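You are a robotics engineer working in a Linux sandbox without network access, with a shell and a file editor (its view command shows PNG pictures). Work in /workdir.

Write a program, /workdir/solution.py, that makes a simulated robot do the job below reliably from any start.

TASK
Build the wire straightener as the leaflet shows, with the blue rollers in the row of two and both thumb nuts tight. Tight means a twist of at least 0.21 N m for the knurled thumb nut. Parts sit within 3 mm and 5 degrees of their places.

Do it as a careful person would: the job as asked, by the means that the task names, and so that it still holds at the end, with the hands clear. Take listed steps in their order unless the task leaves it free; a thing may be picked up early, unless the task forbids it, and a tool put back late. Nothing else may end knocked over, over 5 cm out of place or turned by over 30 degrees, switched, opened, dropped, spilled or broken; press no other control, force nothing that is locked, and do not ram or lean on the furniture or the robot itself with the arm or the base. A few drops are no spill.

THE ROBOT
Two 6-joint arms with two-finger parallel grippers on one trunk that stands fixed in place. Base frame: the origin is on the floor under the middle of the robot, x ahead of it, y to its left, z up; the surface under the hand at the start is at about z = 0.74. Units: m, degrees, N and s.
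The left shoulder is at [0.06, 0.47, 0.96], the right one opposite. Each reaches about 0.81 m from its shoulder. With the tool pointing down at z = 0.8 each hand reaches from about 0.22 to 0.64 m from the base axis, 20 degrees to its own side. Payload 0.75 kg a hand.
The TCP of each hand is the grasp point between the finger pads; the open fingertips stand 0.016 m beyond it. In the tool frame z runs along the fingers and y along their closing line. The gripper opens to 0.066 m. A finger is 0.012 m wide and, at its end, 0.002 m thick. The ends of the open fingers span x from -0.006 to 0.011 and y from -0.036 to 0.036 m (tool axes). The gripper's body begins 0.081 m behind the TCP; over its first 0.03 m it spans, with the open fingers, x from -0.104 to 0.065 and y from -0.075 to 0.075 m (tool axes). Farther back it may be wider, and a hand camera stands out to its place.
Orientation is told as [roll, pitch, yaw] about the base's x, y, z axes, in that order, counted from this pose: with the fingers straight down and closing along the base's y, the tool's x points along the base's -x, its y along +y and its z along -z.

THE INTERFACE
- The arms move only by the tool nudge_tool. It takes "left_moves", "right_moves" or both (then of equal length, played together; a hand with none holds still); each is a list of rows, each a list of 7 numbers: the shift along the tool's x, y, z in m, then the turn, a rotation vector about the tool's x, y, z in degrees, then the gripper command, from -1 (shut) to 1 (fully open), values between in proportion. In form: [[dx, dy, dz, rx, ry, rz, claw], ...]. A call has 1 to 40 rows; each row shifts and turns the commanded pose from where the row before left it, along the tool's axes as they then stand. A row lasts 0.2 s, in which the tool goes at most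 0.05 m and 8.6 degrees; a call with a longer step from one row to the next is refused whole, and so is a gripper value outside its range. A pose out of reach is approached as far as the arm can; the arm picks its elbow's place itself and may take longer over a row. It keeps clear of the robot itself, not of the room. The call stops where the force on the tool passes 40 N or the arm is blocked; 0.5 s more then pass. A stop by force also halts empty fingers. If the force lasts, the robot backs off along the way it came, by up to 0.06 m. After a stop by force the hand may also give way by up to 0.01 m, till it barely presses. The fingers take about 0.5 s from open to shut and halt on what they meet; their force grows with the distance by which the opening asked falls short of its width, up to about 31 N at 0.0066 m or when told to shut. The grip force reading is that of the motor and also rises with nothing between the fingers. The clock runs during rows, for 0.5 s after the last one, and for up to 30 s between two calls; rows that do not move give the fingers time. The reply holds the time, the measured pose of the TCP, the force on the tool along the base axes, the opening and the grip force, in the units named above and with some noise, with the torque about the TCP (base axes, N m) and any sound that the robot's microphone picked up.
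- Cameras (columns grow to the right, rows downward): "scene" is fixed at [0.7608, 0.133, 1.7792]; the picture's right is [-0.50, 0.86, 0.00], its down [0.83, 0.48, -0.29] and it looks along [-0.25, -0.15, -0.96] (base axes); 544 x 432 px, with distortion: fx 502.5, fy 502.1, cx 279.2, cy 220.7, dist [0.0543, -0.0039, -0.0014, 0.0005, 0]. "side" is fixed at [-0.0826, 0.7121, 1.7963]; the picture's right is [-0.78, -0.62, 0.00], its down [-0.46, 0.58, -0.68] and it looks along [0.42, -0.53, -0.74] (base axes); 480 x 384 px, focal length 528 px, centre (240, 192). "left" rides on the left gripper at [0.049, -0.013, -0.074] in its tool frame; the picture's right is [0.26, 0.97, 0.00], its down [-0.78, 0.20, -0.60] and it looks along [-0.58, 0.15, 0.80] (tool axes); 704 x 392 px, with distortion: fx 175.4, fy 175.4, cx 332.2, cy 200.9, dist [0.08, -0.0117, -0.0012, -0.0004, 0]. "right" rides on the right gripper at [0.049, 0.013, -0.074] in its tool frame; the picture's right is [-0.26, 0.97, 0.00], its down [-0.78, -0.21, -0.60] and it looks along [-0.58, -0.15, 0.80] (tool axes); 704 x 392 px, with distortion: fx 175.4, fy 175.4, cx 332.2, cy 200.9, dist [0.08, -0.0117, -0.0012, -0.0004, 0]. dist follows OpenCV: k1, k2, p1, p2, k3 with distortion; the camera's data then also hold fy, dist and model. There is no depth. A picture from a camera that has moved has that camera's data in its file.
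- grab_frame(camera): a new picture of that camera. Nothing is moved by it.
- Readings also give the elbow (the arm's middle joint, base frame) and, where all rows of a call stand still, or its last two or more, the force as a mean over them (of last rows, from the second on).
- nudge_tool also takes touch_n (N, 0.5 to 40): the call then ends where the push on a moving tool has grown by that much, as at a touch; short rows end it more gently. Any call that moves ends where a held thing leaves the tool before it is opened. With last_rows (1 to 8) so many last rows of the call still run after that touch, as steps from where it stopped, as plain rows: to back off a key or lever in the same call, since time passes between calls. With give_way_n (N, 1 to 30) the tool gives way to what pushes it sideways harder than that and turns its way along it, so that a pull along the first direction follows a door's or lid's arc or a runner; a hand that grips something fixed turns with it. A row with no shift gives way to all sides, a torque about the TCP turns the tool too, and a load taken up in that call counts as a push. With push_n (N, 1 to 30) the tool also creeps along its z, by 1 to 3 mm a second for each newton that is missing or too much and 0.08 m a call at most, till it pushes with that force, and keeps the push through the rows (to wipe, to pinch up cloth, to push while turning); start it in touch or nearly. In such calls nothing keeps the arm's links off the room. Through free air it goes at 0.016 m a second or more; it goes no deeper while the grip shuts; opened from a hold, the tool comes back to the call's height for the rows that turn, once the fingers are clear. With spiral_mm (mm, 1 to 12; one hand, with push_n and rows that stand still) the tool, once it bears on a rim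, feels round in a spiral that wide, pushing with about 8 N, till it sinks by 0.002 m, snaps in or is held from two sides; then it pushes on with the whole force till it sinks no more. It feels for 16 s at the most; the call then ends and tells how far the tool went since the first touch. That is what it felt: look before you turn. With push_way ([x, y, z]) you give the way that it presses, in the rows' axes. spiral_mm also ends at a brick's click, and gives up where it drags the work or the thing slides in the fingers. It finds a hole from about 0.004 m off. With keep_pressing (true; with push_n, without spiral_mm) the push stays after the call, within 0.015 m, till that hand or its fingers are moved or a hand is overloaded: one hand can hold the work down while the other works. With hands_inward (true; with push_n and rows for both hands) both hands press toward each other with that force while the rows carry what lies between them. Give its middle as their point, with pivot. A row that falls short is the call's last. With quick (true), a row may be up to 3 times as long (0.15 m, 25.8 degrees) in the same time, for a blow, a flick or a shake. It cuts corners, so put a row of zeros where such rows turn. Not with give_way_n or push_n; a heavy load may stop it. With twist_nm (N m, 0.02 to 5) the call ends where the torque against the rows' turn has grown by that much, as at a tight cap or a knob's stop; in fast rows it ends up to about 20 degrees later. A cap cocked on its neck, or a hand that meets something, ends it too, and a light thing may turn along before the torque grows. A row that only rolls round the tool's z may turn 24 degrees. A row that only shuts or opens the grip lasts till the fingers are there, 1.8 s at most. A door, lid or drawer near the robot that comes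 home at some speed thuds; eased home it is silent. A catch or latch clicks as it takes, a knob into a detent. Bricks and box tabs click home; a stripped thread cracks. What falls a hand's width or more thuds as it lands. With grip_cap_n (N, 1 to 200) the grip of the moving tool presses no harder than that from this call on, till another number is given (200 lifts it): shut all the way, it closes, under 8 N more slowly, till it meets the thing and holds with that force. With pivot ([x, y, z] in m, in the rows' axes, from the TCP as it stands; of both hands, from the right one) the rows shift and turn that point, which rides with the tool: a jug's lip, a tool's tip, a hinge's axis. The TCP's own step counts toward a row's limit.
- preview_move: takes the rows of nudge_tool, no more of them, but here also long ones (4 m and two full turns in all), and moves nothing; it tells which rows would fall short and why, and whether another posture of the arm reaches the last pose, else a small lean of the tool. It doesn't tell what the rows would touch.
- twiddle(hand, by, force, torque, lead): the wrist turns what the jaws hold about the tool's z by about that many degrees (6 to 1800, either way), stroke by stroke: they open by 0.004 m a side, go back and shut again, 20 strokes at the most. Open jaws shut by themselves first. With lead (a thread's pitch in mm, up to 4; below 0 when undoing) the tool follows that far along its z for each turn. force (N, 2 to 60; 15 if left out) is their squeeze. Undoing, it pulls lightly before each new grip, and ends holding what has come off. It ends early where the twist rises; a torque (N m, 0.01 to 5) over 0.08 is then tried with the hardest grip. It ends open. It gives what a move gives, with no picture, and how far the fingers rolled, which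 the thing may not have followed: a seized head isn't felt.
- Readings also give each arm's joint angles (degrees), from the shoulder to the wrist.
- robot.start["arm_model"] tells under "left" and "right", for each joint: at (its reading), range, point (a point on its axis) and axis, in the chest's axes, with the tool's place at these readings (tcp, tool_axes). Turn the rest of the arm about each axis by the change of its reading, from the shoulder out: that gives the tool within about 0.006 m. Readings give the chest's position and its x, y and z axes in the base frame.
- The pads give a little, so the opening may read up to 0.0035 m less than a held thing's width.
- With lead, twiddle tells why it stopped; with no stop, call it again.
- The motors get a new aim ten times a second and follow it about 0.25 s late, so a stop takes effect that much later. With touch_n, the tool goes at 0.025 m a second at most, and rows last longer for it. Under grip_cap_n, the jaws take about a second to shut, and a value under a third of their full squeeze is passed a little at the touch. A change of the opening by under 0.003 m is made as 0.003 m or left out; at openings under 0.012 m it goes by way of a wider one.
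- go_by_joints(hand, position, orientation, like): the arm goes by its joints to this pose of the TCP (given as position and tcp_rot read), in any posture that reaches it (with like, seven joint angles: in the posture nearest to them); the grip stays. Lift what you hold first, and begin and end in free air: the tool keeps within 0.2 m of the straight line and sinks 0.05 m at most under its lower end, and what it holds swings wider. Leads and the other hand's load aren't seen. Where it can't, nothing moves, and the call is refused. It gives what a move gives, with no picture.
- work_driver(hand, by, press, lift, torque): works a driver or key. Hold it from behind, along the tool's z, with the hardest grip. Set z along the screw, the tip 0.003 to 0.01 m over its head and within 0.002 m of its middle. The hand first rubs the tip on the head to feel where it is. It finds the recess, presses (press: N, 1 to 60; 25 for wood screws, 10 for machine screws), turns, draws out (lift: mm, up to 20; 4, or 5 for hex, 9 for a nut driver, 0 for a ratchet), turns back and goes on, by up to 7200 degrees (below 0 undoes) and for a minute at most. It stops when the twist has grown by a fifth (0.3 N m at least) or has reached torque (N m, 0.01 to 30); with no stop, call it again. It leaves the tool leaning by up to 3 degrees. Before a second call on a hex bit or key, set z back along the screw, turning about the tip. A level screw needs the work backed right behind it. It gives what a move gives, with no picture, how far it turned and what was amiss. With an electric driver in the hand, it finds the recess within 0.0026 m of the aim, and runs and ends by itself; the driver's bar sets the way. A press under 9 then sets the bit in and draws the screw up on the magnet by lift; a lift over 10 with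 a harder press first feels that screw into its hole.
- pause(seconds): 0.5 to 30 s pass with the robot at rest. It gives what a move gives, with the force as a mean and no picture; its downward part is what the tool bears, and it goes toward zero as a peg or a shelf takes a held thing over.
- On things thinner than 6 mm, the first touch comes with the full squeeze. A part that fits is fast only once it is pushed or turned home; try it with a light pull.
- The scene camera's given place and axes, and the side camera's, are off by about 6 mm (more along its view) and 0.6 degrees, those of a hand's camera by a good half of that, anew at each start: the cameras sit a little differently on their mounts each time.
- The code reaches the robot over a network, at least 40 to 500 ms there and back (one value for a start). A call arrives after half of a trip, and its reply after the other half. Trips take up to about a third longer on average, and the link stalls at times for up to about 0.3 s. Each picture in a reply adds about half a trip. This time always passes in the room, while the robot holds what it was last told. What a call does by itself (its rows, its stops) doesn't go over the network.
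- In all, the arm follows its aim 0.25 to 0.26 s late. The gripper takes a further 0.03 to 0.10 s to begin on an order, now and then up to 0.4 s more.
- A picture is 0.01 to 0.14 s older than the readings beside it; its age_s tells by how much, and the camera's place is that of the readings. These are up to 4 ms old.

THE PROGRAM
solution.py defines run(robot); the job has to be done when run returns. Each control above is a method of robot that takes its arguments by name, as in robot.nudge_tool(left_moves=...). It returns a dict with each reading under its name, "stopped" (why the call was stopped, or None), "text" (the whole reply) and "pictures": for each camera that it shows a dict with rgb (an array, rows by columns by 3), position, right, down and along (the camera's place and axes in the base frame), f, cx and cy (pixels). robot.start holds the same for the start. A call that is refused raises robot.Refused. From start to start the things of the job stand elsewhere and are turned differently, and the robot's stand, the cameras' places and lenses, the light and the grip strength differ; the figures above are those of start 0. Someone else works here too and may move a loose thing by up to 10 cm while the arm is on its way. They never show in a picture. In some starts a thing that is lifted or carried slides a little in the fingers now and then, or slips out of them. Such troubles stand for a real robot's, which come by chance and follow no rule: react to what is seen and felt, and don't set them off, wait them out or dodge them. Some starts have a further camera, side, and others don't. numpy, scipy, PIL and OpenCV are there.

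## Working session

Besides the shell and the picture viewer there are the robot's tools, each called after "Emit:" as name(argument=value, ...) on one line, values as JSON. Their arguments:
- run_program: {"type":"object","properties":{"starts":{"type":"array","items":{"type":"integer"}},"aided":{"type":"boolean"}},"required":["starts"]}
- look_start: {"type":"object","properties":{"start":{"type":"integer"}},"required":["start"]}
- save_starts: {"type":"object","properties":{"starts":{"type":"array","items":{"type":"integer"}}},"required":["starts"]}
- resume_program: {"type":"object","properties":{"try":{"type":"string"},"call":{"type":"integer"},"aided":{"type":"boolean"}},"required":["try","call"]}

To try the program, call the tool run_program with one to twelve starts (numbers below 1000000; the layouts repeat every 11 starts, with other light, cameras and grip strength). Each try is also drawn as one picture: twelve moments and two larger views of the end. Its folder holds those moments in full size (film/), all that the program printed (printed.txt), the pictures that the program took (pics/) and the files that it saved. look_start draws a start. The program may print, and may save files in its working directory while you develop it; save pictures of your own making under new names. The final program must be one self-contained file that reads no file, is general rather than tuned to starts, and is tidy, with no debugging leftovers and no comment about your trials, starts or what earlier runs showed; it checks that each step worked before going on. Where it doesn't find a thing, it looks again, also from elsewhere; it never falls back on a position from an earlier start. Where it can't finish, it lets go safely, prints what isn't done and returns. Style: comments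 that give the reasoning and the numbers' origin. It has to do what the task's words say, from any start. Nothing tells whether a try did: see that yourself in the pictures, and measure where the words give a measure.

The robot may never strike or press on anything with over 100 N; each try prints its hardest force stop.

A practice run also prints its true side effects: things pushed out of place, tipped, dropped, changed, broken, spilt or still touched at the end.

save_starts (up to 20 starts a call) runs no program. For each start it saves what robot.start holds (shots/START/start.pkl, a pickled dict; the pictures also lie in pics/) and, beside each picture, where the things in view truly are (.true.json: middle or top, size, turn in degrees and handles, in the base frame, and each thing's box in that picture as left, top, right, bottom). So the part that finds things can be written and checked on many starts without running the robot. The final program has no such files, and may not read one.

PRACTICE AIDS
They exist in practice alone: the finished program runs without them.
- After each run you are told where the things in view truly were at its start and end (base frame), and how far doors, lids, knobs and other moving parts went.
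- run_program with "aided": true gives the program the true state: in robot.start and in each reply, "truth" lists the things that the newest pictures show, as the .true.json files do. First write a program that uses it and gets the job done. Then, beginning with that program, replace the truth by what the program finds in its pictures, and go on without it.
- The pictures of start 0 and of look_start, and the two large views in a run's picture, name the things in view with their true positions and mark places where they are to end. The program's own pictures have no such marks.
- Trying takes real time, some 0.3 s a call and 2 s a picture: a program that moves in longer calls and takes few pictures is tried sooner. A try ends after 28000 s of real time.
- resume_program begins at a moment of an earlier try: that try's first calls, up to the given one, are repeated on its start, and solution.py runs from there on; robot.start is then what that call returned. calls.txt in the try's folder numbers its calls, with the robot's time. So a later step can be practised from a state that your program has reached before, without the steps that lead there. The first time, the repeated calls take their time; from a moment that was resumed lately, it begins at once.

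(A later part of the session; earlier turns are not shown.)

```bash
cd /workdir/dev; wc -l src/*.py; ls; cat devjob.py; cat build.py; cat ed.py
```

```text
    78 src/a_geometry.py
   204 src/b_shapes.py
   158 src/c_kinematics.py
   446 src/d_vision.py
   166 src/e_arm.py
   199 src/f_room.py
   380 src/g_job.py
   561 src/h_build.py
     8 src/i_run.py
  2200 total
__pycache__
arm.py
build.py
cal_s0.pkl
core.py
devjob.py
ed.py
h1.py
h2.py
h3.py
h4.py
h5.py
job.py
m1.py
m2.py
mech.py
nutang.py
old
p1.py
p2.py
par.sh
r1.py
r2.py
r3.py
r4.py
r5.py
r6.py
r7.py
r8.py
r9.py
s1.py
s2.py
se.py
se2.py
se3.py
src
sv.py
t1.py
t2.py
t3.py
util.py
import sys,pickle,time
sys.path.insert(0,'/workdir/dev')
import job
from job import *
np.set_printoptions(suppress=True,linewidth=200,precision=1)
LOG=[]
OUT=[None]
def say(*w):
    if OUT[0] is None: return print(*w)
    print(*w,file=OUT[0],flush=True)
class Counted:
    def __init__(s, robot, n=0): s.__dict__.update(robot=robot, n=n, start=robot.start, Refused=robot.Refused, last=robot.start, t=0)
    def __getattr__(s, name):
        def call(**k):
            s.n += 1
            s.last = r = getattr(s.robot, name)(**k)
            s.t = r.get('time_s', s.t)
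            if (r.get('stopped') and 'torque grew' not in r['stopped']) or 'out of reach' in r.get('text',''): say('   !!', s.n, r.get('stopped'), extra(r)[:200])
            return r
        return call
def extra(r): return ' | '.join(l for l in r['text'].split('\n') if not l.startswith(('left_', 'right_', 'chest', 'time_s')) and 'joints allow' not in l)
def fmt(w):
    if isinstance(w,(float,np.floating)): return '%.2f'%w if abs(w)<20 else '%.0f'%w
    return str(w)
def note(self,*w): say('%d t%.0f'%(self.robot.n,self.robot.t),*map(fmt,w))
Workplace.note=note
_look=Arm.look
def look(self):
    v=_look(self);v.n=self.robot.n;v.truth=self.robot.last.get('truth')
    LOG.append(dict(n=v.n,side=self.side,gap=self.gap,truth=v.truth,x=self.cal.x.copy(),held=self.held and (self.held.kind,self.held.p,self.held.R)));return v
Arm.look=look
def _red(self): return (_shape,(next((k for k,s in SHAPES.items() if s is self),None) or self.rounds,))
def _shape(k): return SHAPES[k] if isinstance(k,str) else Shape(k,step=.02)
Shape.__reduce__=_red
def save(name,w):
    r=w.robot;w.robot=None
    for a in w.arms.values(): a.robot=None
    pickle.dump((r.n,w),open(name+'.pkl','wb'));w.robot=r
    for a in w.arms.values(): a.robot=r
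    pickle.dump(LOG,open('log.pkl','wb'))
def load(path,robot=None):
    n,w=pickle.load(open(path,'rb'))
    if robot:
        w.robot=Counted(robot,n)
        for a in w.arms.values(): a.robot=w.robot
    return w
def note(self,*w):
    if w[0]=='checkpoint':
        save('cp%d'%self.robot.n,self);say('== cp',self.robot.n,'t%.0f'%self.robot.t,'fitted',len(self.fitted),'cpu %.0f'%time.process_time());return
    say('%d t%.0f'%(self.robot.n,self.robot.t),*map(fmt,w))
Workplace.note=note
def devrun(robot,resume=None,stop=None):
    import traceback
    OUT[0]=open('notes.txt','w')
    w=load(resume,robot) if resume else Builder(Counted(robot))
    if resume:
        w.__dict__.setdefault('to_check',[])
    if stop:
        op=Builder.open_places
        Builder.open_places=lambda self:[] if len(self.fitted)>=stop else op(self)
    try:
        if not resume: w.survey()
        w.build()
    except (Trouble,Miss,robot.Refused) as e: print('Stopped:',e);say('STOPPED',e,traceback.format_exc()[-600:])
    except Exception as e: print('CRASH',traceback.format_exc()[-500:]);say(traceback.format_exc());save('end',w);return
    w.finish();save('end',w)
MOVES=[]
_learn=Servo.learn
def learn(self,q,ways,error):
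    MOVES.append(dict(side=self.side,q=q,ways=ways,error=error,aim=self.aim_for(q,ways),x=self.x.copy(),origin=self.origin));_learn(self,q,ways,error)
Servo.learn=learn
_save=save
def save(name,w): _save(name,w);pickle.dump(MOVES,open('moves.pkl','wb'))
import glob,sys,os
src=''.join(open(f).read() for f in sorted(glob.glob('/workdir/dev/src/*.py')))
if open('/workdir/dev/job.py').read()!=src:
    open('/workdir/dev/job.tmp%d'%os.getpid(),'w').write(src);os.replace('/workdir/dev/job.tmp%d'%os.getpid(),'/workdir/dev/job.py')
def sub(f,a,b,cnt=1):
    f='/workdir/dev/src/'+next(n for n in __import__('os').listdir('/workdir/dev/src') if n.startswith(f))
    s=open(f).read(); assert a in s,(f,a[:80]); open(f,'w').write(s.replace(a,b,cnt))
def cut(f,a,z,b):
    """replace from a up to (not including) z; z None = end of file"""
    f='/workdir/dev/src/'+next(n for n in __import__('os').listdir('/workdir/dev/src') if n.startswith(f))
    s=open(f).read(); i=s.index(a); j=len(s) if z is None else s.index(z,i+1); open(f,'w').write(s[:i]+b+s[j:])
```

```bash
cd /workdir/dev; cat src/a_*.py src/b_*.py src/c_*.py
```

```text
import itertools
from collections import namedtuple
from functools import cached_property, lru_cache

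import cv2
import numpy as np
from scipy.spatial.transform import Rotation

cv2.setNumThreads(1)
EX, EY, EZ = np.eye(3)
rad, deg, norm = np.radians, np.degrees, np.linalg.norm


# ============================================================================ geometry

def rx(a):
    c, s = np.cos(a), np.sin(a)
    return np.array([[1, 0, 0], [0, c, -s], [0, s, c]])


def ry(a):
    c, s = np.cos(a), np.sin(a)
    return np.array([[c, 0, s], [0, 1, 0], [-s, 0, c]])


def rz(a):
    c, s = np.cos(a), np.sin(a)
    return np.array([[c, -s, 0], [s, c, 0], [0, 0, 1]])


def turn(vector):
    return cv2.Rodrigues(np.asarray(vector, float))[0]


def turn_of(R):
    return Rotation.from_matrix(R).as_rotvec()


def unit(v):
    return v / (norm(v, axis=-1, keepdims=True) + 1e-12)


def angle_between(a, b):
    return np.arccos(np.clip(a @ b, -1, 1))


def turn_onto(a, b):
    """The shortest turn that takes the direction a to the direction b."""
    return turn(unit(np.cross(a, b)) * angle_between(a, b))


def wrap(a):
    return (a + np.pi) % (2 * np.pi) - np.pi


def heading(a):
    """Level unit vector(s) at the azimuth a."""
    return np.stack([np.cos(a), np.sin(a), np.zeros_like(a)], -1)


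def azimuth(v):
    return np.arctan2(v[1], v[0])


def ramp(x, zero, one):
    """0 at `zero`, 1 at `one`, and clipped to -1 ... 1."""
    return np.clip((x - zero) / (one - zero), -1, 1)


def lattice(*axes):
    return np.stack(np.meshgrid(*axes, indexing='ij'), -1)


def spread(level, height, tilt, yaw):
    """A covariance of a pose from standard deviations in m and degrees."""
    return np.diag(np.r_[level, level, height, rad([tilt, tilt, yaw])] ** 2)


# ============================================================================ the things

class Shape:
    """A solid of upright cylinders (x, y, foot, top, radius) and boxes (half x, half y, foot, top).

    `holes` (x, y, foot, top, radius) only add their rims to the edges that a camera may see.
    """

    def __init__(self, rounds=(), boxes=(), holes=(), step=0.002, top_only=False):
        self.rounds, self.boxes, self.holes, self.step = rounds, boxes, holes, step
        rows = []                   # point, tangent, and the side from which it shows (0: any)
        for x, y, foot, top, r in rounds:
            rows += self.rim(x, y, foot, r, 0) + self.rim(x, y, top, r, 0)
        for a, b, foot, top in boxes:
            for z in (top,) if top_only else (foot, top):
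                for s in (-1, 1):
                    rows += self.stroke([-a, s * b, z], [a, s * b, z]) + self.stroke([s * a, -b, z], [s * a, b, z])
        self.skin = np.array([row[:3] for row in rows])
        for x, y, foot, top, r in holes:
            rows += self.rim(x, y, foot, r, -1) + self.rim(x, y, top, r, 1)
        self.fixed = np.array(rows)
        self.radius = norm(self.skin, axis=1).max()

    def rim(self, x, y, z, r, side):
        count = max(12, int(2 * np.pi * r / self.step))
        return [np.r_[e * r + [x, y, z], -e[1], e[0], 0, side] for e in heading(np.arange(count) * 2 * np.pi / count)]

    def stroke(self, a, b):
        way = np.subtract(b, a)
        count = max(1, round(norm(way) / self.step))
        return [np.r_[a + way * (k + 0.5) / count, unit(way), 0] for k in range(count)]

    def edges(self, eye):
        """Points and tangents of the edges and outlines that show from `eye` (own frame)."""
        rows = [self.fixed[self.fixed[:, 6] * (eye[2] - self.fixed[:, 2]) >= 0, :6]]
        for x, y, foot, top, r in self.rounds:
            away = np.hypot(eye[0] - x, eye[1] - y)
            if away > 1.2 * r:
                count = max(1, round((top - foot) / self.step))
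                limbs = np.zeros((2, count, 6))
                sides = np.arctan2(eye[1] - y, eye[0] - x) + np.arccos(r / away) * np.array([[-1], [1]])
                limbs[..., :3] = heading(sides) * r + [x, y, 0]
                limbs[..., 2], limbs[..., 5] = foot + (top - foot) * (np.arange(count) + 0.5) / count, 1
                rows.append(limbs.reshape(-1, 6))
        rows = np.concatenate(rows)
        rows = rows[self.depth(eye, rows[:, :3] - eye, shrink=0.0002) > 1]
        return rows[:, :3], rows[:, 3:]

    def depth(self, eye, rays, shrink=0.0):
        """How many ray lengths from `eye` each ray enters the solid; inf for a miss."""
        depths = np.full(rays.shape[:-1], np.inf)
        # Only rays through the ball around the shape can hit it.
        aimed = (rays @ eye) ** 2 >= (eye @ eye - (self.radius + 0.004) ** 2) * np.einsum('...i,...i', rays, rays)
        if not aimed.any():
            return depths
        dx, dy, dz = rays[aimed].T + 1e-12

        def slab(start, way, low, high):
            a, b = (low + shrink - start) / way, (high - shrink - start) / way
            return np.minimum(a, b), np.maximum(a, b)

        def both(a, b):
            return np.maximum(a[0], b[0]), np.minimum(a[1], b[1])

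        spans = []
        if self.boxes:
            a, b, foot, top = np.transpose(self.boxes)[..., None]
            spans.append(both(both(slab(eye[0], dx, -a, a), slab(eye[1], dy, -b, b)), slab(eye[2], dz, foot, top)))
        if self.rounds:
            x, y, foot, top, r = np.transpose(self.rounds)[..., None]
            x, y, flat = x - eye[0], y - eye[1], dx * dx + dy * dy
            middle = (x * dx + y * dy) / flat
            half = np.sqrt(np.maximum(middle ** 2 - (x * x + y * y - (r - shrink) ** 2) / flat, 0))
            spans.append(both((middle - half, middle + half), slab(eye[2], dz, foot, top)))
        enter, leave = np.concatenate(spans, 1)
        depths[aimed] = np.where((enter < leave) & (enter > 0), enter, np.inf).min(0)
        return depths

    def distance(self, X):
        """Distance of the points X (own frame) from the solid, below 0 inside."""
        nearest, (x, y, z) = np.inf, np.moveaxis(X, -1, 0)
        rounds = ((np.hypot(x - x0, y - y0) - r, np.maximum(foot - z, z - top)) for x0, y0, foot, top, r in self.rounds)
        boxes = ((abs(x) - a, abs(y) - b, np.maximum(foot - z, z - top)) for a, b, foot, top in self.boxes)
        for beyond in map(np.array, itertools.chain(rounds, boxes)):
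            nearest = np.minimum(nearest, np.sqrt((np.maximum(beyond, 0) ** 2).sum(0)) + np.minimum(beyond.max(0), 0))
        return nearest


def turned(steps, bore=None):
    """A lathe part about its middle, from (length, diameter) steps in mm, foot first."""
    heights = np.cumsum([0] + [length for length, _ in steps]) / 1000
    heights -= heights[-1] / 2
    rounds = [(0, 0, heights[k], heights[k + 1], d / 2000) for k, (_, d) in enumerate(steps)]
    return Shape(rounds, holes=[(0, 0, heights[0], heights[-1], bore / 2000)] if bore else [])


# All sizes were measured in the hand cameras' pictures and between the fingers. The turned parts'
# edges are chamfered, so they look about 0.3 mm smaller all round than they are.
TABLE = 0.740
DECK = 0.758                        # the top of the two trays, and of the base
HOLES = np.array([(-.056, .015, 0), (0, .015, 0), (.056, .015, 0), (-.028, -.015, 0), (.028, -.015, 0)])
POSTS = np.array([(-.094, 0, 0), (.094, 0, 0)])
PLATE_ON_BATTENS = 0.7703
SHOULDER_OF_POST, TOP_OF_POST = 0.0245, 0.0415
ROLLER = turned([(5.3, 35.6), (5, 28), (5.3, 35.6)], bore=16)
SHAPES = {
    'axle': turned([(11.8, 10), (3.8, 17.7), (19.8, 12), (8.6, 6.6)]),
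    'bush': turned([(2.6, 21.3), (16.6, 15.7)], bore=12.4),
    'white': ROLLER,
    'blue': ROLLER,
    'nut': turned([(5.9, 15.8), (8.7, 27.6)], bore=8.5),
    'plate': Shape(boxes=[(.108, .026, -.003, .003)], step=0.003,
                   holes=[(x, y, -.003, .003, .005) for x, y, _ in np.r_[HOLES, POSTS]]),
    'base': Shape([(x, y, *size) for x, y, _ in POSTS
                   for size in ((0, SHOULDER_OF_POST, .0075), (SHOULDER_OF_POST, TOP_OF_POST, .004))],
                  [(.108, .038, TABLE - DECK, 0)], [(x, y, TABLE - DECK, 0, .006) for x, y, _ in HOLES],
                  step=0.003, top_only=True),
    'post': Shape([(0, 0, 0, SHOULDER_OF_POST, .0075), (0, 0, SHOULDER_OF_POST, TOP_OF_POST, .004)]),
    'tray': Shape(boxes=[(.1, .13, TABLE - DECK, 0)], step=0.006),
    'platform': Shape(boxes=[(.2, .7, -.2, 0)], step=0.1),
    'leaflet': Shape(boxes=[(.002, .21, 0, .3)], step=0.02),
}
NAME = {'axle': 'axle', 'bush': 'bush', 'white': 'white roller', 'blue': 'blue roller', 'plate': 'top plate', 'nut': 'thumb nut'}


class Thing:
    """A shape at a place."""

    def __init__(self, kind, p, R=np.eye(3), shape=None):
        self.kind, self.p, self.R, self.shape = kind, np.array(p, float), R, shape or SHAPES[kind]
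        self.score = 1.0                # how well pictures have borne it out
        self.sure = False               # needs no closer look

    def at(self, p, R):
        return Thing(self.kind, p, R, self.shape)

    def nudged(self, x):
        """Shifted by x[:3] and turned about its origin by x[3:], both along the base axes."""
        return self.at(self.p + x[:3], turn(x[3:]) @ self.R)

    def scored(self, score):
        self.score = score
        return self

    def flipped(self):
        return self.at(self.p, self.R @ rx(np.pi))

    def own(self, X):
        return (X - self.p) @ self.R

    def world(self, X):
        return X @ self.R.T + self.p

    def distance(self, X):
        return self.shape.distance(self.own(X))

    def near(self, X, margin):
        """Which of the points X lie within `margin` of the thing."""
        low, high = self.bounds
        near = ((X > low - margin) & (X < high + margin)).all(-1)
        near[near] = self.distance(X[near]) < margin
        return near

    def depth(self, eye, rays):
        return self.shape.depth(self.own(eye), rays @ self.R)

    def inside(self, p, R):
        """The same thing, told in the frame p, R."""
        return self.at((self.p - p) @ R, R.T @ self.R)

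    def carried(self, p, R):
        """The reverse of `inside`."""
        return self.at(p + R @ self.p, R @ self.R)

    @cached_property
    def bounds(self):
        skin = self.world(self.shape.skin)
        return skin.min(0), skin.max(0)

    @property
    def foot(self):
        return self.bounds[0][2]

    def raised(self, height):
        return self.at(self.p + height * EZ, self.R)

    def resting_on(self, level):
        return self.raised(level - self.foot)

    @property
    def upright(self):
        """Standing on one of its ends."""
        return abs(self.R[2, 2]) > 0.997

    @property
    def tilt(self):
        return angle_between(self.R[:, 2], EZ)


def overlap(a, b):
    """How deep the one thing reaches into the other; below 0, the gap between them."""
    return -b.distance(np.r_[a.world(a.shape.skin), [a.p]]).min()


# ============================================================================ the arms' geometry

# From robot.start["arm_model"]: waist, shoulder, elbow, forearm roll, wrist pitch, wrist roll.
SIGN = {'left': -1, 'right': 1}
SHOULDER = {side: np.array([0.06, -0.47 * s, 0.96]) for side, s in SIGN.items()}
UPPER_ARM, FOREARM, HAND = np.array([0.05955, 0, 0.3]), 0.3, 0.1998
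TOOL_DOWN = np.diag([-1.0, 1.0, -1.0])
# The hand cameras' given places and axes in the tool frame.
MOUNT = {'left': (np.array([.04859, -.01267, -.07382]), turn(rad([-31.18, -23.91, 72.37]))),
         'right': (np.array([.04839, .01263, -.07328]), turn(rad([-25.72, -33.26, 100.74])))}


def chain(side, q):
    """The tool's place and axes at the joint angles q, and each joint's point and axis."""
    s, shoulder = SIGN[side], SHOULDER[side]
    R1 = rz(s * q[0])
    R2 = R1 @ ry(q[1])
    R3 = R2 @ ry(q[2])
    R4 = R3 @ rz(s * q[3])
    R5 = R4 @ ry(q[4])
    R6 = R5 @ rz(s * q[5])
    elbow = shoulder + R2 @ UPPER_ARM
    wrist = elbow + R3[:, 2] * FOREARM
    points = np.array([shoulder, shoulder, elbow, elbow, wrist, wrist])
    axes = np.array([EZ * s, R1[:, 1], R2[:, 1], R3[:, 2] * s, R4[:, 1], R5[:, 2] * s])
    return wrist + R6[:, 2] * HAND, R6, points, axes


def joints_for(side, p, R):
    """Joint angles for a tool pose, with the elbow up and the wrist bent down."""
    s, w = SIGN[side], p - R[:, 2] * HAND - SHOULDER[side]
    upper, crook = norm(UPPER_ARM), np.arctan2(UPPER_ARM[0], UPPER_ARM[2])
    bend = np.arccos(np.clip((w @ w - upper ** 2 - FOREARM ** 2) / (2 * upper * FOREARM), -1, 1))
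    lift = np.arctan2(norm(w[:2]), w[2]) - np.arctan2(FOREARM * np.sin(bend), upper + FOREARM * np.cos(bend))
    M = (rz(azimuth(w)) @ ry(lift + bend)).T @ R
    return np.array([s * azimuth(w), lift - crook, bend + crook, s * azimuth(M[:, 2]),
                     np.arccos(np.clip(M[2, 2], -1, 1)), s * np.arctan2(M[2, 1], -M[2, 0])])


def read_joints(reply, side):
    """Joint angles from the pose readings, which are finer than the joint readings."""
    R = Rotation.from_euler('xyz', reply[side + '_tcp_rot'], degrees=True).as_matrix() @ TOOL_DOWN
    return joints_for(side, np.array(reply[side + '_position'], float), R)


def leeway(q):
    """By how many degrees q keeps off a stretched elbow, a straight wrist and the joints' ends."""
    q = deg(q)
    return min(q[2] - 30, 150 - q[2], q[4] - 14, 118 - q[4], 150 - abs(q[3]), 165 - abs(q[5]), 68 - q[1])


def tool_axes(way, lean, roll=0.0):
    """Fingers down, leaning by `lean` toward the azimuth `way`; unrolled, the camera trails."""
    return rz(way) @ ry(-lean) @ TOOL_DOWN @ rz(roll)


def bearing(side, p):
    return azimuth(p - SHOULDER[side])


def finger(gap, side):
    """Corners of a finger's cross sections in the tool frame, from the tip back to its carriage."""
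    sections = [(.017, -.002, .008, 0, .002), (-.004, -.006, .0135, .001, .008), (-.03, -.011, .021, .003, .016),
                (-.055, -.015, .031, .005, .03), (-.078, -.015, .026, .007, .035)]
    return np.array([[(x, side * (gap / 2 + y), z) for x in (low, high) for y in (inner, outer)]
                     for z, low, high, inner, outer in sections])


def gravity_torques(side, q):
    """Rough torques of the links' weight about the joints (N m), to scale their sag."""
    _, R, points, axes = chain(side, q)
    masses = [(1, points[1:3].mean(0), .8), (2, points[3:5].mean(0), .7), (5, points[4] + R @ [-.01, 0, .09], .8)]
    torques = np.zeros(6)
    for last, centre, mass in masses:
        lever = centre - points[:last + 1]
        torques[:last + 1] += 9.8 * mass * (lever[:, 0] * axes[:last + 1, 1] - lever[:, 1] * axes[:last + 1, 0])
    return torques


class Calibration:
    """A Kalman filter for where the hands truly are, with the base and the two trays as landmarks.

    Per arm: 6 joint zeros, 4 sags, the root's pose, the camera's pose on the hand, 6 joint gains.
    Per landmark: x, y and yaw.
    """
    MARKS = {'base': slice(56, 59), 'left': slice(59, 62), 'right': slice(62, 65)}
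    ARM = np.r_[.01, .012, .012, .04, .04, .04, .0015, .003, .01, .01, [.005] * 3, .008, .008, .002,
                [.003] * 3, [.005] * 3, [.004] * 6]

    def __init__(self):
        self.P = np.diag(np.r_[self.ARM, self.ARM, np.ones(9)] ** 2)
        self.x = np.zeros(len(self.P))

    def part(self, side):
        first = len(self.ARM) * (side == 'right')
        return slice(first, first + len(self.ARM))

    def tool(self, side, q, about=None):
        """The true tool pose at the readings q; with `about`, also how the state moves the camera,
        as a shift of that point and a turn."""
        y = self.x[self.part(side)]
        load, swing = gravity_torques(side, q), q - [.7, .7, 1.2, 0, 1, 0]
        true = q + y[:6] + y[22:] * swing
        true[1:5] += y[6:10] * load[1:5]
        p, R, points, axes = chain(side, true)
        root = turn(y[13:16])
        p, R = root @ (p - SHOULDER[side]) + SHOULDER[side] + y[10:13], root @ R
        if about is None:
            return p, R

        def turns(points, axes):
            return np.c_[np.cross(axes, about - points), axes].T

        joints, J = turns(points, axes), np.zeros((6, len(self.x)))
        J[:, self.part(side)] = np.c_[joints, (joints * load)[:, 1:5], np.eye(6)[:, :3], turns(SHOULDER[side], np.eye(3)),
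                                      np.r_[R, np.zeros((3, 3))], turns(p + R @ MOUNT[side][0], R.T), joints * swing]
        return J

    def camera(self, side, q):
        y, (p, R) = self.x[self.part(side)], self.tool(side, q)
        return p + R @ (MOUNT[side][0] + y[16:19]), R @ turn(y[19:22]) @ MOUNT[side][1]

    def joints(self, side, p, R):
        """The readings at which the tool truly stands at p, R."""
        q = joints_for(side, p, R)
        for _ in range(3):
            (true_p, true_R), (read_p, read_R) = self.tool(side, q), chain(side, q)[:2]
            q = joints_for(side, read_p + p - true_p, R @ true_R.T @ read_R)
        return q

    def update(self, J, prior, x, posterior):
        """Take in a fit x of J @ state that began with the covariance `prior`."""
        K = self.P @ J.T @ np.linalg.inv(prior)
        self.x += K @ x
        self.P -= K @ (prior - posterior) @ K.T
        self.P = (self.P + self.P.T) / 2

    def mark(self, name):
        x, y, yaw = self.x[self.MARKS[name]]
        return Thing('base' if name == 'base' else 'tray', [x, y, DECK], rz(yaw))

    def set_mark(self, name, thing, shift, twist):
        k = self.MARKS[name]
        self.x[k] = *thing.p[:2], azimuth(thing.R[:, 0])
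        self.P[k], self.P[:, k] = 0, 0
        self.P[k, k] = np.diag([shift, shift, rad(twist)]) ** 2

    def half_turn(self, name, really):
        self.x[self.MARKS[name].stop - 1] += np.pi * really

    def sighting(self, view, name):
        """How the state moves a landmark against the camera, and the covariance of that."""
        J = -self.tool(view.side, view.q, about=self.mark(name).p)
        J[[0, 1, 5], self.MARKS[name]] = np.eye(3)
        # Play in the gears leaves about 0.5 mm and 0.12 degrees in each picture that no state explains.
        return J, J @ self.P @ J.T + spread(0.0005, 0.0005, 0.12, 0.12)
```

```bash
cd /workdir/dev; cat src/d_*.py
```

```text
# ============================================================================ pictures

def sample(image, u, outside=0.0):
    """The image's values at the pixels u (any shape, last axis column and row)."""
    flat = np.asarray(u, np.float32).reshape(-1, u.shape[-2], 2)
    got = cv2.remap(image, flat, None, cv2.INTER_LINEAR, borderValue=(outside,) * 4)
    return got.reshape(u.shape[:-1] + image.shape[2:])


def blur(image, sigma):
    return cv2.GaussianBlur(image, (0, 0), sigma)


STRETCH = np.float32([1.7, 1.7, 1.4])      # steel on the mat differs by little more than its colour
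COLOURED = ('axle', 'bush', 'white', 'blue', 'nut', 'plate')


class View:
    """A picture with its camera. For a hand camera, `place` puts it where the calibration has it."""

    def __init__(self, picture, side=None, gap=None):
        U, _, V = np.linalg.svd(np.array([picture[k] for k in ('right', 'down', 'along')], float).T)
        self.rgb, self.p, self.R = np.asarray(picture['rgb']), np.array(picture['position'], float), U @ V
        self.f = np.array([picture['f'], picture.get('fy', picture['f'])], float)
        self.c = np.array([picture['cx'], picture['cy']], float)
        self.lens = np.array(picture.get('dist', np.zeros(5)), float)
        self.side, self.gap = side, gap
        self.greys = []                             # the base and the trays
        self.blanks = []                            # things whose colours say nothing about a part
        if side:
            self.rgb = self.rgb[:290]               # below that there are only the fingers
            R = self.R @ MOUNT[side][1].T
            self.q = joints_for(side, self.p - R @ MOUNT[side][0], R)

    def place(self, cal):
        self.tool = cal.tool(self.side, self.q)
        self.p, self.R = cal.camera(self.side, self.q)
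        self.greys = [cal.mark(name) for name in cal.MARKS]
        return self

    def distort(self, a, b):
        k1, k2, p1, p2, k3 = self.lens
        r = np.minimum(a * a + b * b, 5.5)          # the lens model folds back beyond the picture's corners
        gain = 1 + r * (k1 + r * (k2 + r * k3)) + 2 * p1 * b + 2 * p2 * a
        return np.stack([a * gain + p2 * r, b * gain + p1 * r], -1)

    def pixel(self, X):
        x = (X - self.p) @ self.R
        ahead = np.maximum(x[..., 2], 1e-3)
        return self.distort(x[..., 0] / ahead, x[..., 1] / ahead) * self.f + self.c

    def moves(self, X, origin):
        """The pixels of X, and how they move with a shift of X and a turn about `origin`."""
        u = self.pixel(X)
        shift = (self.pixel(X[:, None] + 1e-5 * np.eye(3)) - u[:, None]).transpose(0, 2, 1) / 1e-5
        return u, np.concatenate([shift, np.cross((X - origin)[:, None], shift)], 2)

    @property
    @lru_cache(8)
    def log(self):
        """Log red and log blue over green, and log brightness, so that an edge in shadow is as
        strong as one in the light; all three scaled by STRETCH."""
        mix = np.float32([[1, 0, 1 / 3], [-1, -1, 1 / 3], [0, 1, 1 / 3]]) * STRETCH
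        return np.log(blur(self.rgb.astype(np.float32), 0.7) + 16) @ mix

    @cached_property
    def free(self):
        """1 where the fingers don't hide the scene."""
        mask = np.ones(self.rgb.shape[:2], np.uint8)
        for side in (-1, 1) if self.side else ():
            corners = finger(self.gap, side)
            for k in range(len(corners) - 1):
                u = self.pixel(corners[k:k + 2].reshape(-1, 3) @ self.tool[1].T + self.tool[0])
                cv2.fillConvexPoly(mask, cv2.convexHull(u.clip(-5000, 5000).astype(np.int32)), 0)
        return cv2.erode(mask, np.ones((5, 5), np.uint8), borderValue=0)

    def tint(self):
        """Log red and log blue over green, and log brightness, balanced on the green mat.

        Whatever the light, grey lies 0.19 and 0.15 above the mat in the first two.
        """
        red, blue, light = np.moveaxis(self.log / STRETCH, 2, 0)
        mat = (red + blue < -0.2) & (red < -0.03) & (blue < 0) & (light > 4.2)
        if mat.sum() < 500:
            return red - 0.03, blue + 0.05, light - 4.8
        return red - np.median(red[mat]) - 0.18, blue - np.median(blue[mat]) - 0.14, light - np.median(light[mat])

    @property
    @lru_cache(5)
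    def grain(self):
        """The edges' directions as doubled angles, of length 1 wherever an edge stands out of the noise."""
        gx, gy = cv2.Sobel(self.log, -1, 1, 0, scale=1 / 8), cv2.Sobel(self.log, -1, 0, 1, scale=1 / 8)
        xx, yy, xy = (gx * gx).sum(2), (gy * gy).sum(2), (gx * gy).sum(2)
        return np.dstack([xx - yy, 2 * xy]) * (self.free / (xx + yy + 0.04 ** 2))[..., None]

    def contrast(self):
        """The tint less that of the background: a wide median, which keeps the trays' edges."""
        small = cv2.resize(self.log, None, fx=0.25, fy=0.25, interpolation=cv2.INTER_AREA)
        hidden = cv2.resize(np.float32(self.free), small.shape[1::-1], interpolation=cv2.INTER_AREA) < 0.9
        own, small = self.log / STRETCH, np.clip(small / STRETCH * [170, 170, 80] + [128, 128, -210], 0, 255)
        small[hidden] = 255 * (np.indices(hidden.shape).sum(0) % 2)[hidden, None]       # no weight in a median
        around = cv2.resize(np.float32(cv2.medianBlur(np.uint8(small + 0.5), 23)), own.shape[1::-1])
        return np.moveaxis(own - (around - np.float32([128, 128, -210])) / np.float32([170, 170, 80]), 2, 0)

    @lru_cache(20)
    def likeness(self, kind):
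        """From -1 to 1: how much each pixel has the colour of that kind of thing."""
        red, blue, light = self.tint()
        if kind == 'blue':
            tests = [ramp(blue - red, 0.2, 0.35)]
        elif kind == 'plate':
            tests = [ramp(red, 0.45, 0.6), ramp(red + blue, 0.25, 0.4)]
        elif kind == 'bush':
            tests = [ramp(red, 0.08, 0.16), ramp(red - blue, 0.2, 0.35), ramp(red + blue, 0.45, 0.3)]
        elif kind == 'cloth':
            tests = [ramp(red, -0.07, -0.02), ramp(-blue, 0.3, 0.45), ramp(red + blue, -0.05, -0.15)]
        elif kind == 'nut':
            tests = [ramp(red, -0.07, -0.02), ramp(red, 0.28, 0.2), ramp(-blue, 0.1, 0.2), ramp(red + blue, 0.0, -0.1)]
        elif kind == 'mat':
            tests = [ramp(-red, 0.08, 0.13), ramp(-blue, 0.03, 0.08)]
        else:
            # Steel and white plastic are grey: that stands out on the mat, and their shine does on a tray.
            redder, bluer, lighter = self.contrast()
            tests = [ramp(np.maximum(-red, -blue), 0.14, 0.08), ramp(abs(red - blue), 0.2, 0.12)]
            shine = ramp(lighter, 0.15, 0.35)
            if kind == 'white':
                apart = np.minimum(shine, ramp(light, -0.1, 0.1))
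            else:
                on_mat = np.min([ramp(redder + bluer, 0.12, 0.22), ramp(lighter, -0.7, -0.4), 1 - 2 * self.showing(self.greys)], 0)
                apart = np.maximum(on_mat, shine)
            # The base has their colour but is plain, so there they show by their edges.
            busy = ramp(blur(norm(self.grain, axis=2), 1.5), 0.4, 0.7)
            tests += [apart + self.showing(self.greys[:1], -0.002) * (busy - apart) * (kind == 'axle')]
        like = np.float32(np.min(tests, 0))
        if kind in ('nut', 'bush'):
            like[(light > 0.45) & (like < 0)] = 0                     # a glare has no colour
        return like * (self.telling if kind in COLOURED else self.free)

    @property
    @lru_cache(8)
    def telling(self):
        """1 where the picture's colour says something about a part."""
        return self.free * (1 - self.showing(self.blanks))

    def showing(self, things, margin=0.002):
        """1 where the picture has one of these things, grown by the margin."""
        rows, columns = self.rgb.shape[:2]
        u = lattice(np.arange(1.5, columns, 4), np.arange(1.5, rows, 4)).transpose(1, 0, 2)
        x = cv2.undistortPoints(((u - self.c) / self.f).reshape(-1, 1, 2), np.eye(3), self.lens).reshape(u.shape)
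        rays = np.dstack([x, np.ones(u.shape[:2])]) @ self.R.T
        hit = np.zeros(u.shape[:2], np.float32)
        for thing in things:
            hit[thing.shape.depth(thing.own(self.p), rays @ thing.R, shrink=-margin) < np.inf] = 1
        return cv2.resize(hit, None, fx=4, fy=4)[:rows, :columns]

    @lru_cache(6)
    def layers(self, kind, sigma):
        """Edge directions and colour likeness in one image, blurred for a search in coarse steps."""
        colour = self.likeness(kind) if kind in COLOURED else np.zeros_like(self.grain[..., 0])
        return blur(np.dstack([self.grain * max(1.0, sigma / 1.5), colour]), sigma)


def visible_edges(thing, view, others=()):
    X, T = thing.shape.edges(thing.own(view.p))
    X, T = thing.world(X), T @ thing.R.T
    shown = sample(view.free, view.pixel(X)) > 0.5 if len(X) else np.zeros(0, bool)
    for other in others:
        shown &= other.depth(view.p, X - view.p) > 0.99
        if thing.kind == 'tray':        # its edges are faint, and easily mistaken for a neighbour's
            shown &= other.distance(X) > 0.012
    return X[shown], T[shown]


def fit_edges(thing, views, prior, spans, others=(), start=np.zeros(6)):
    """Pull the thing's edges onto the nearest edges in the views, looking `spans` pixels to each side.

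    `prior` is the covariance of its pose. Gives the shift and turn, their covariance, and the
    numbers of edge points that were met and that should show.
    """
    x, weight = start.copy(), np.linalg.inv(prior)
    for span in spans:
        now, steps, rows = thing.nudged(x), np.arange(-span - 1, span + 1.01, 0.5), [np.zeros((0, 8))]
        for view in views:
            X, T = visible_edges(now, view, others)
            if len(X) == 0:
                continue
            u, J = view.moves(X, now.p)
            along = np.einsum('nij,nj->ni', J[..., :3], T)
            normal = unit(along[:, ::-1] * [1, -1])
            profile = sample(view.log, u[:, None] + steps[:, None] * normal[:, None])
            slope, t, i = norm(profile[:, 2:] - profile[:, :-2], axis=2), steps[1:-1], np.arange(len(u))
            before, here, after = slope[:, :-2], slope[:, 1:-1], slope[:, 2:]
            peaks = np.minimum(here, 0.25) * (here >= before) * (here >= after) * np.exp(-0.5 * (t[1:-1] / span) ** 2)
            k = peaks.argmax(1)
            a, b, c = before[i, k], here[i, k], after[i, k]
            offset = t[k + 1] + 0.25 * (a - c) / np.minimum(a - 2 * b + c, -1e-6)
            # An edge counts by its contrast, and only if it runs the way the model's does.
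            grain = sample(view.grain, u + offset.clip(-span, span)[:, None] * normal)
            fits = grain[:, 0] * (normal[:, 0] ** 2 - normal[:, 1] ** 2) + grain[:, 1] * 2 * normal.prod(1)
            trust = (peaks[i, k] > 0) * ramp(fits, 0.2, 0.7).clip(0)
            rows.append(np.c_[np.einsum('ni,nij->nj', normal, J), np.where(trust > 0, offset, 0), trust])
        rows = np.concatenate(rows)
        J, offset, trust, step = rows[:, :6], rows[:, 6], rows[:, 7], np.zeros(6)
        for scale in np.geomspace(span, max(span / 4, 0.6), 5):
            w = trust / 0.6 ** 2 / (1 + ((offset - J @ step) / scale) ** 2) ** 2
            H = J.T @ (J * w[:, None]) + weight
            step = np.linalg.solve(H, J.T @ (w * offset) - weight @ x)
        x += step
    return x, np.linalg.inv(H), (trust * (abs(offset - J @ step) < 1)).sum(), len(offset)


def template(thing, view, others=(), cells=17):
    """Pixels on the thing's edges, on its faces and just around it, how they move with it,
    the edges' doubled directions and the weights of the colours."""
    X, T = visible_edges(thing, view, others)
    steps = np.linspace(-1, 1, cells) * (thing.shape.radius + 0.004)
    rays = thing.p - view.p + lattice(steps, steps) @ np.linalg.svd((thing.p - view.p)[None])[2][1:]
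    depth = thing.depth(view.p, rays)
    faces = depth < np.inf
    halo = (cv2.dilate(np.uint8(faces), np.ones((1 + cells // 12 * 2,) * 2, np.uint8)) > 0) & ~faces
    depth[~faces] = 1
    Y = view.p + rays * depth[..., None]
    own = thing.own(Y)
    for x, y, _, _, r in thing.shape.holes:
        faces &= np.hypot(own[..., 0] - x, own[..., 1] - y) > r
    for other in others:
        clear = other.depth(view.p, rays) > np.where(halo, 0.9, depth)
        faces, halo = faces & clear, halo & clear
    u, J = view.moves(np.r_[X, Y[faces], Y[halo]], thing.p)
    a, b = unit(np.einsum('nij,nj->ni', J[:len(X), :, :3], T)).T
    colours = np.r_[np.ones(faces.sum()), np.full(halo.sum(), -0.5)] * 4 / cells ** 2
    return u, J, np.float32(np.c_[b * b - a * a, -2 * a * b]), np.float32(colours)


def agreement(view, kind, sigma, u, directions):
    """For a template at the pixels u: how well each edge point is met, and the colour's likeness at the others."""
    seen, count = sample(view.layers(kind, sigma), u), len(directions)
    return np.maximum(seen[..., :count, 0] * directions[:, 0] + seen[..., :count, 1] * directions[:, 1], 0), seen[..., count:, 2]


def match(thing, views, moves, sigma, others=(), cells=17):
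    """How well the views show the thing after each of the small `moves` (shift, turn)."""
    score = np.zeros(len(moves))
    for view in views:
        u, J, directions, colours = template(thing, view, others, cells)
        if len(u):
            moved = (moves @ J.reshape(-1, 6).T).reshape(len(moves), -1, 2) + u
            edges, like = agreement(view, thing.kind, sigma, moved, directions)
            # Any clutter meets a quarter of an edge.
            score += (edges - 0.25).sum(1) * thing.shape.step / (6 * thing.shape.radius) + like @ colours
    return score / len(views)


def quality(thing, views, others=()):
    """The mean agreement of the edges, and by how much the colour inside exceeds that around; 1 at best."""
    got, most = np.zeros(3), np.full(3, 1e-9)
    for view in views:
        u, _, directions, colours = template(thing, view, others, 29)
        if len(u):
            edges, like = agreement(view, thing.kind, 0.6, u, directions)
            telling, faces = sample(view.telling + 0.4 * (view.free - view.telling), u)[len(edges):], colours > 0
            got += edges.sum(), like[faces].sum(), like[~faces].sum()
            most += len(edges), telling[faces].sum(), telling[~faces].sum()
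    edges, inside, around = got / most
    return edges, (inside - around) / 2


def credit(part, views, others=()):
    """How far the views bear a part out: over 0.7 if it is there."""
    edges, colour = quality(part, views, others)
    if part.kind == 'white' and part.p[2] > DECK and any(other.kind == 'bush' and other.distance(part.p) < 0.025 for other in others):
        return max(edges + colour, 1.35 * edges)        # on the assembly it has no colour of its own
    return edges + colour if colour > 0.15 else 0


def locate(thing, views, prior, others=()):
    """fit_edges from the best of many random moves, where `prior` is too wide for the edges alone."""
    draws = np.random.default_rng(0).multivariate_normal(np.zeros(6), prior, 1500)
    scatter = max(np.median(norm(view.moves(thing.world(thing.shape.skin[::7]), thing.p)[1] @ draws[:20].T, axis=1))
                  for view in views)
    starts, spans = [np.zeros(6)], [3, 2, 2]
    if scatter > 2:
        sigma = 1.5 if scatter < 8 else 3.0
        scores = np.concatenate([match(thing, views, part, sigma, others) for part in np.split(1.3 * draws, 3)])
        starts += list(1.3 * draws[np.argsort(-scores)[:2 if scatter < 8 else 6]])
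        spans = [4, 3, 2, 2] if scatter < 8 else [8, 6, 4, 3, 2, 2]
    weight = np.linalg.inv(prior)
    fits = [fit_edges(thing, views, prior, spans, others, x) for x in starts]
    return max(fits, key=lambda fit: fit[2] - fit[0] @ weight @ fit[0] / 2)


# ============================================================================ finding things

CELL = 0.003
TOP = lattice(np.arange(0.19, 0.85, CELL), np.arange(-0.66, 0.66, CELL), [0.0])[:, :, 0]     # the table in cells


def best_place(patches, yaws, allowed=True):
    """Where a pattern fits best. A patch is a map and its rectangles (x0, x1, y0, y1, weight)."""
    best = (-np.inf,)
    reach = np.arange(-75, 76) * CELL
    for yaw in rad(yaws):
        x, y = np.moveaxis(lattice(reach, reach) @ rz(yaw)[:2, :2], -1, 0)
        score = 0
        for image, *rectangles in patches:
            inside = [((x0 < x) & (x < x1) & (y0 < y) & (y < y1), w) for x0, x1, y0, y1, w in rectangles]
            kernel = sum(mask * w / mask.sum() for mask, w in inside)
            score = score + cv2.filter2D(image, -1, kernel.astype(np.float32), borderType=cv2.BORDER_CONSTANT)
        score = np.where(allowed, score, -9)
        k = np.unravel_index(score.argmax(), score.shape)
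        best = max(best, (score[k], yaw, k), key=lambda entry: entry[0])
    return best[0], TOP[best[2]], rz(best[1])


def framed(a, b, rim=0.015):
    """Rectangles that weigh the mean inside half sizes a, b against the mean of a rim around."""
    share = a * b / ((a + rim) * (b + rim) - a * b)
    return (-a, a, -b, b, 1 + share), (-a - rim, a + rim, -b - rim, b + rim, -1 - share)


def mosaic(views, image_of, z, hiding=()):
    """The mean of the views' images on the level z, from above; 0 where none shows it."""
    total, weights = 0, 1e-3
    for view in views:
        rays = TOP + z * EZ - view.p
        u = view.pixel(view.p + rays)
        weight = sample(view.free, u) * (norm(rays, axis=2) < 0.3 if view.side else True)
        for thing in hiding:
            weight[weight > 0] = thing.depth(view.p, rays[weight > 0]) > 1
        total, weights = total + weight * sample(np.float32(image_of(view)), u), weights + weight
    return np.float32(total / weights)


def right_way_round(thing, views, others=()):
    """The base and the plate look the same after half a turn, but for their holes."""
    return max((thing, thing.at(thing.p, thing.R @ rz(np.pi))), key=lambda either: quality(either, views, others)[0])


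def find_base(views, trays, hiding):
    """The base is neither mat nor tray, and mostly the brightest thing on the table."""
    bare = np.min([tray.distance(TOP + DECK * EZ) for tray in trays], 0) > 0.003
    solid = mosaic(views, lambda view: np.minimum(-view.likeness('mat'), ramp(view.tint()[2], -0.6, 0.4)), DECK, hiding)
    bright = mosaic(views, lambda view: ramp(view.tint()[2], 0.2, 0.4), DECK, hiding)
    image = np.where(bare, np.minimum(solid, (solid + bright) / 2), -1)
    score, p, R = best_place([(image, *framed(.108, .038))], range(0, 180, 4), (abs(TOP[..., 1]) < 0.27) & (TOP[..., 0] < 0.7))
    return Thing('base', p + DECK * EZ, R).scored(score / 2)


def find_plate(views, hiding, z=PLATE_ON_BATTENS):
    red = mosaic(views, lambda view: view.likeness('plate'), z, hiding)
    score, p, R = best_place([(red, *framed(.108, .026))], range(0, 180, 4), TOP[..., 0] < 0.7)
    return Thing('plate', p + z * EZ, R).scored(score / 2)


def find_leaflet(views):
    """The leaflet leans back by 28 degrees; its lower edge is where paper meets mat."""
    solid = mosaic(views, lambda view: -view.likeness('mat'), TABLE)
    paper = np.minimum(solid, mosaic(views, lambda view: ramp(view.tint()[2], -0.3, -0.1), TABLE))
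    ends = (0, .012, -.25, -.21, -.2), (0, .012, .21, .25, -.2)
    score, p, R = best_place([(paper, (0, .012, -.21, .21, .7), (0, .05, -.19, .19, .3)),
                              (solid, (-.02, 0, -.21, .21, -.6), *ends)], range(-30, 31, 2), TOP[..., 0] > 0.6)
    return Thing('leaflet', p + TABLE * EZ, R @ ry(rad(28))).scored(score / 2)


def find_tray(views, side, hiding):
    solid = mosaic(views, lambda view: -view.likeness('mat'), DECK, hiding)
    dark = np.minimum(solid, mosaic(views, lambda view: ramp(view.tint()[2], 0.3, 0.1), DECK, hiding))
    score, p, R = best_place([(dark, (-.1, .1, -.13, .13, 1)), (solid, *framed(.1, .13))], range(-20, 21, 2),
                             (-SIGN[side] * TOP[..., 1] > 0.1) & (TOP[..., 0] > 0.32))
    return Thing('tray', p + DECK * EZ, R).scored(score / 3)


def find_cloth(views, hiding):
    """Whatever is yellow over more than a nut's width, as a heap up to 45 mm high; a list of one or none."""
    yellow = np.uint8(blur(mosaic(views, lambda view: view.likeness('cloth'), DECK, hiding), 1.5) > 0) * (TOP[..., 1] < 0)
    core = cv2.morphologyEx(yellow, cv2.MORPH_OPEN, np.ones((13, 13), np.uint8))
    for _ in range(12):                 # take in its corners again
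        core = cv2.dilate(core, None) & yellow
    inward = cv2.distanceTransform(core, cv2.DIST_L2, 3)[::4, ::4] * CELL
    heap, heights = TOP[::4, ::4][inward > 0], np.minimum(0.012 + 1.5 * inward[inward > 0], 0.045)
    if len(heap) == 0:
        return []
    middle = heap.mean(0)
    shape = Shape([(x, y, 0, height, .009) for (x, y, _), height in zip(heap - middle, heights)], step=0.02)
    return [Thing('cloth', middle + TABLE * EZ, shape=shape)]


def seeds(kind, views, open_ground, heights):
    """Places where the views agree on a spot of that kind's colour, best first."""
    radius = {'axle': 0.007, 'bush': 0.01}.get(kind, 0.016)
    away = norm(lattice(*[np.arange(-12, 13) * CELL] * 2), axis=2)
    disc, ring = away < radius, (away > SHAPES[kind].radius + 0.003) & (away < SHAPES[kind].radius + 0.012)
    votes = [mosaic(views, lambda view: 0.5 + blur(view.likeness(kind), 1.5) / 2, z) for z in heights]
    vote = cv2.filter2D(np.dstack(votes), -1, np.float32(disc / disc.sum() - 0.8 * ring / ring.sum())).max(2) * open_ground
    peaks = (vote > 0.15) & (vote >= cv2.dilate(vote, np.ones((9, 9), np.uint8)))
    return TOP[peaks][np.argsort(-vote[peaks])]


def best_views(p, views, others=(), count=3):
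    """The nearest views that show the surroundings of p."""
    X = p + lattice(*[[-0.012, 0.012]] * 2, [0.0]).reshape(-1, 3)

    def worth(view):
        shown = sample(view.free, view.pixel(X)) > 0
        for other in others:
            shown &= other.depth(view.p, X - view.p) > 0.9
        return shown.mean() ** 2 / norm(view.p - p)

    return [view for view in sorted(views, key=worth, reverse=True)[:count] if worth(view) > 1.5]


# The tilts (degrees) at which a part rests on a flat top, and those at which it may lean on an edge.
RESTING = {'axle': (0, 99), 'bush': (0, 100, 180), 'white': (0, 90), 'blue': (0, 90), 'nut': (0, 90, 180)}
LEANING = {'axle': (30, 55, 75, 120), 'bush': (30, 60, 130), 'white': (20, 42, 65), 'blue': (20, 42, 65), 'nut': (25, 55, 135)}
SYMMETRIC = ('white', 'blue')


def identify(kind, seed, views, levels, misfit, others=(), reach=0.012):
    """The pose of a part of that kind near `seed` that fits the views best, resting on one of the levels.

    `misfit` tells by how many metres a pose goes against gravity or into other things.
    """
    steps = np.linspace(-reach, reach, 11)
    moves = np.pad(lattice(steps, steps).reshape(-1, 2), ((0, 0), (0, 4)))
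    fits = []
    # A pose with fewer freedoms is the likelier one at an equal fit.
    for tilts, bonus in ((RESTING[kind][:1], 0.12), (RESTING[kind][1:], 0.06), (LEANING[kind], 0)):
        guesses = []
        for level in levels:
            for tilt in tilts:
                count = 1 if tilt % 180 == 0 else int(4 + 16 * np.sin(rad(tilt)))
                for yaw in np.arange(count) * 2 * np.pi / count:
                    part = Thing(kind, seed, rz(yaw) @ ry(rad(tilt))).resting_on(level)
                    scores = match(part, views, moves, 1.5, others)
                    guesses.append((scores.max(), part.nudged(moves[scores.argmax()])))
        for _, part in sorted(guesses, key=lambda guess: -guess[0])[:len(levels) if tilts == (0,) else 4]:
            prior = spread(0.003, 0.001, 0.5, 0.5) if part.upright else spread(0.004, 0.002, 8, 8)
            part = part.nudged(fit_edges(part, views, prior, [3, 3, 2, 2], others)[0])
            fits.append((bonus + match(part, views, np.zeros((1, 6)), 0.6, others, 29)[0] - 50 * misfit(part), part))
        part = max(fits, key=lambda fit: fit[0])[1]
        part.score = credit(part, views, others) - 50 * misfit(part)
        if part.score > 1.2 and quality(part, views, others)[0] > 0.7:
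            break
    return part
```

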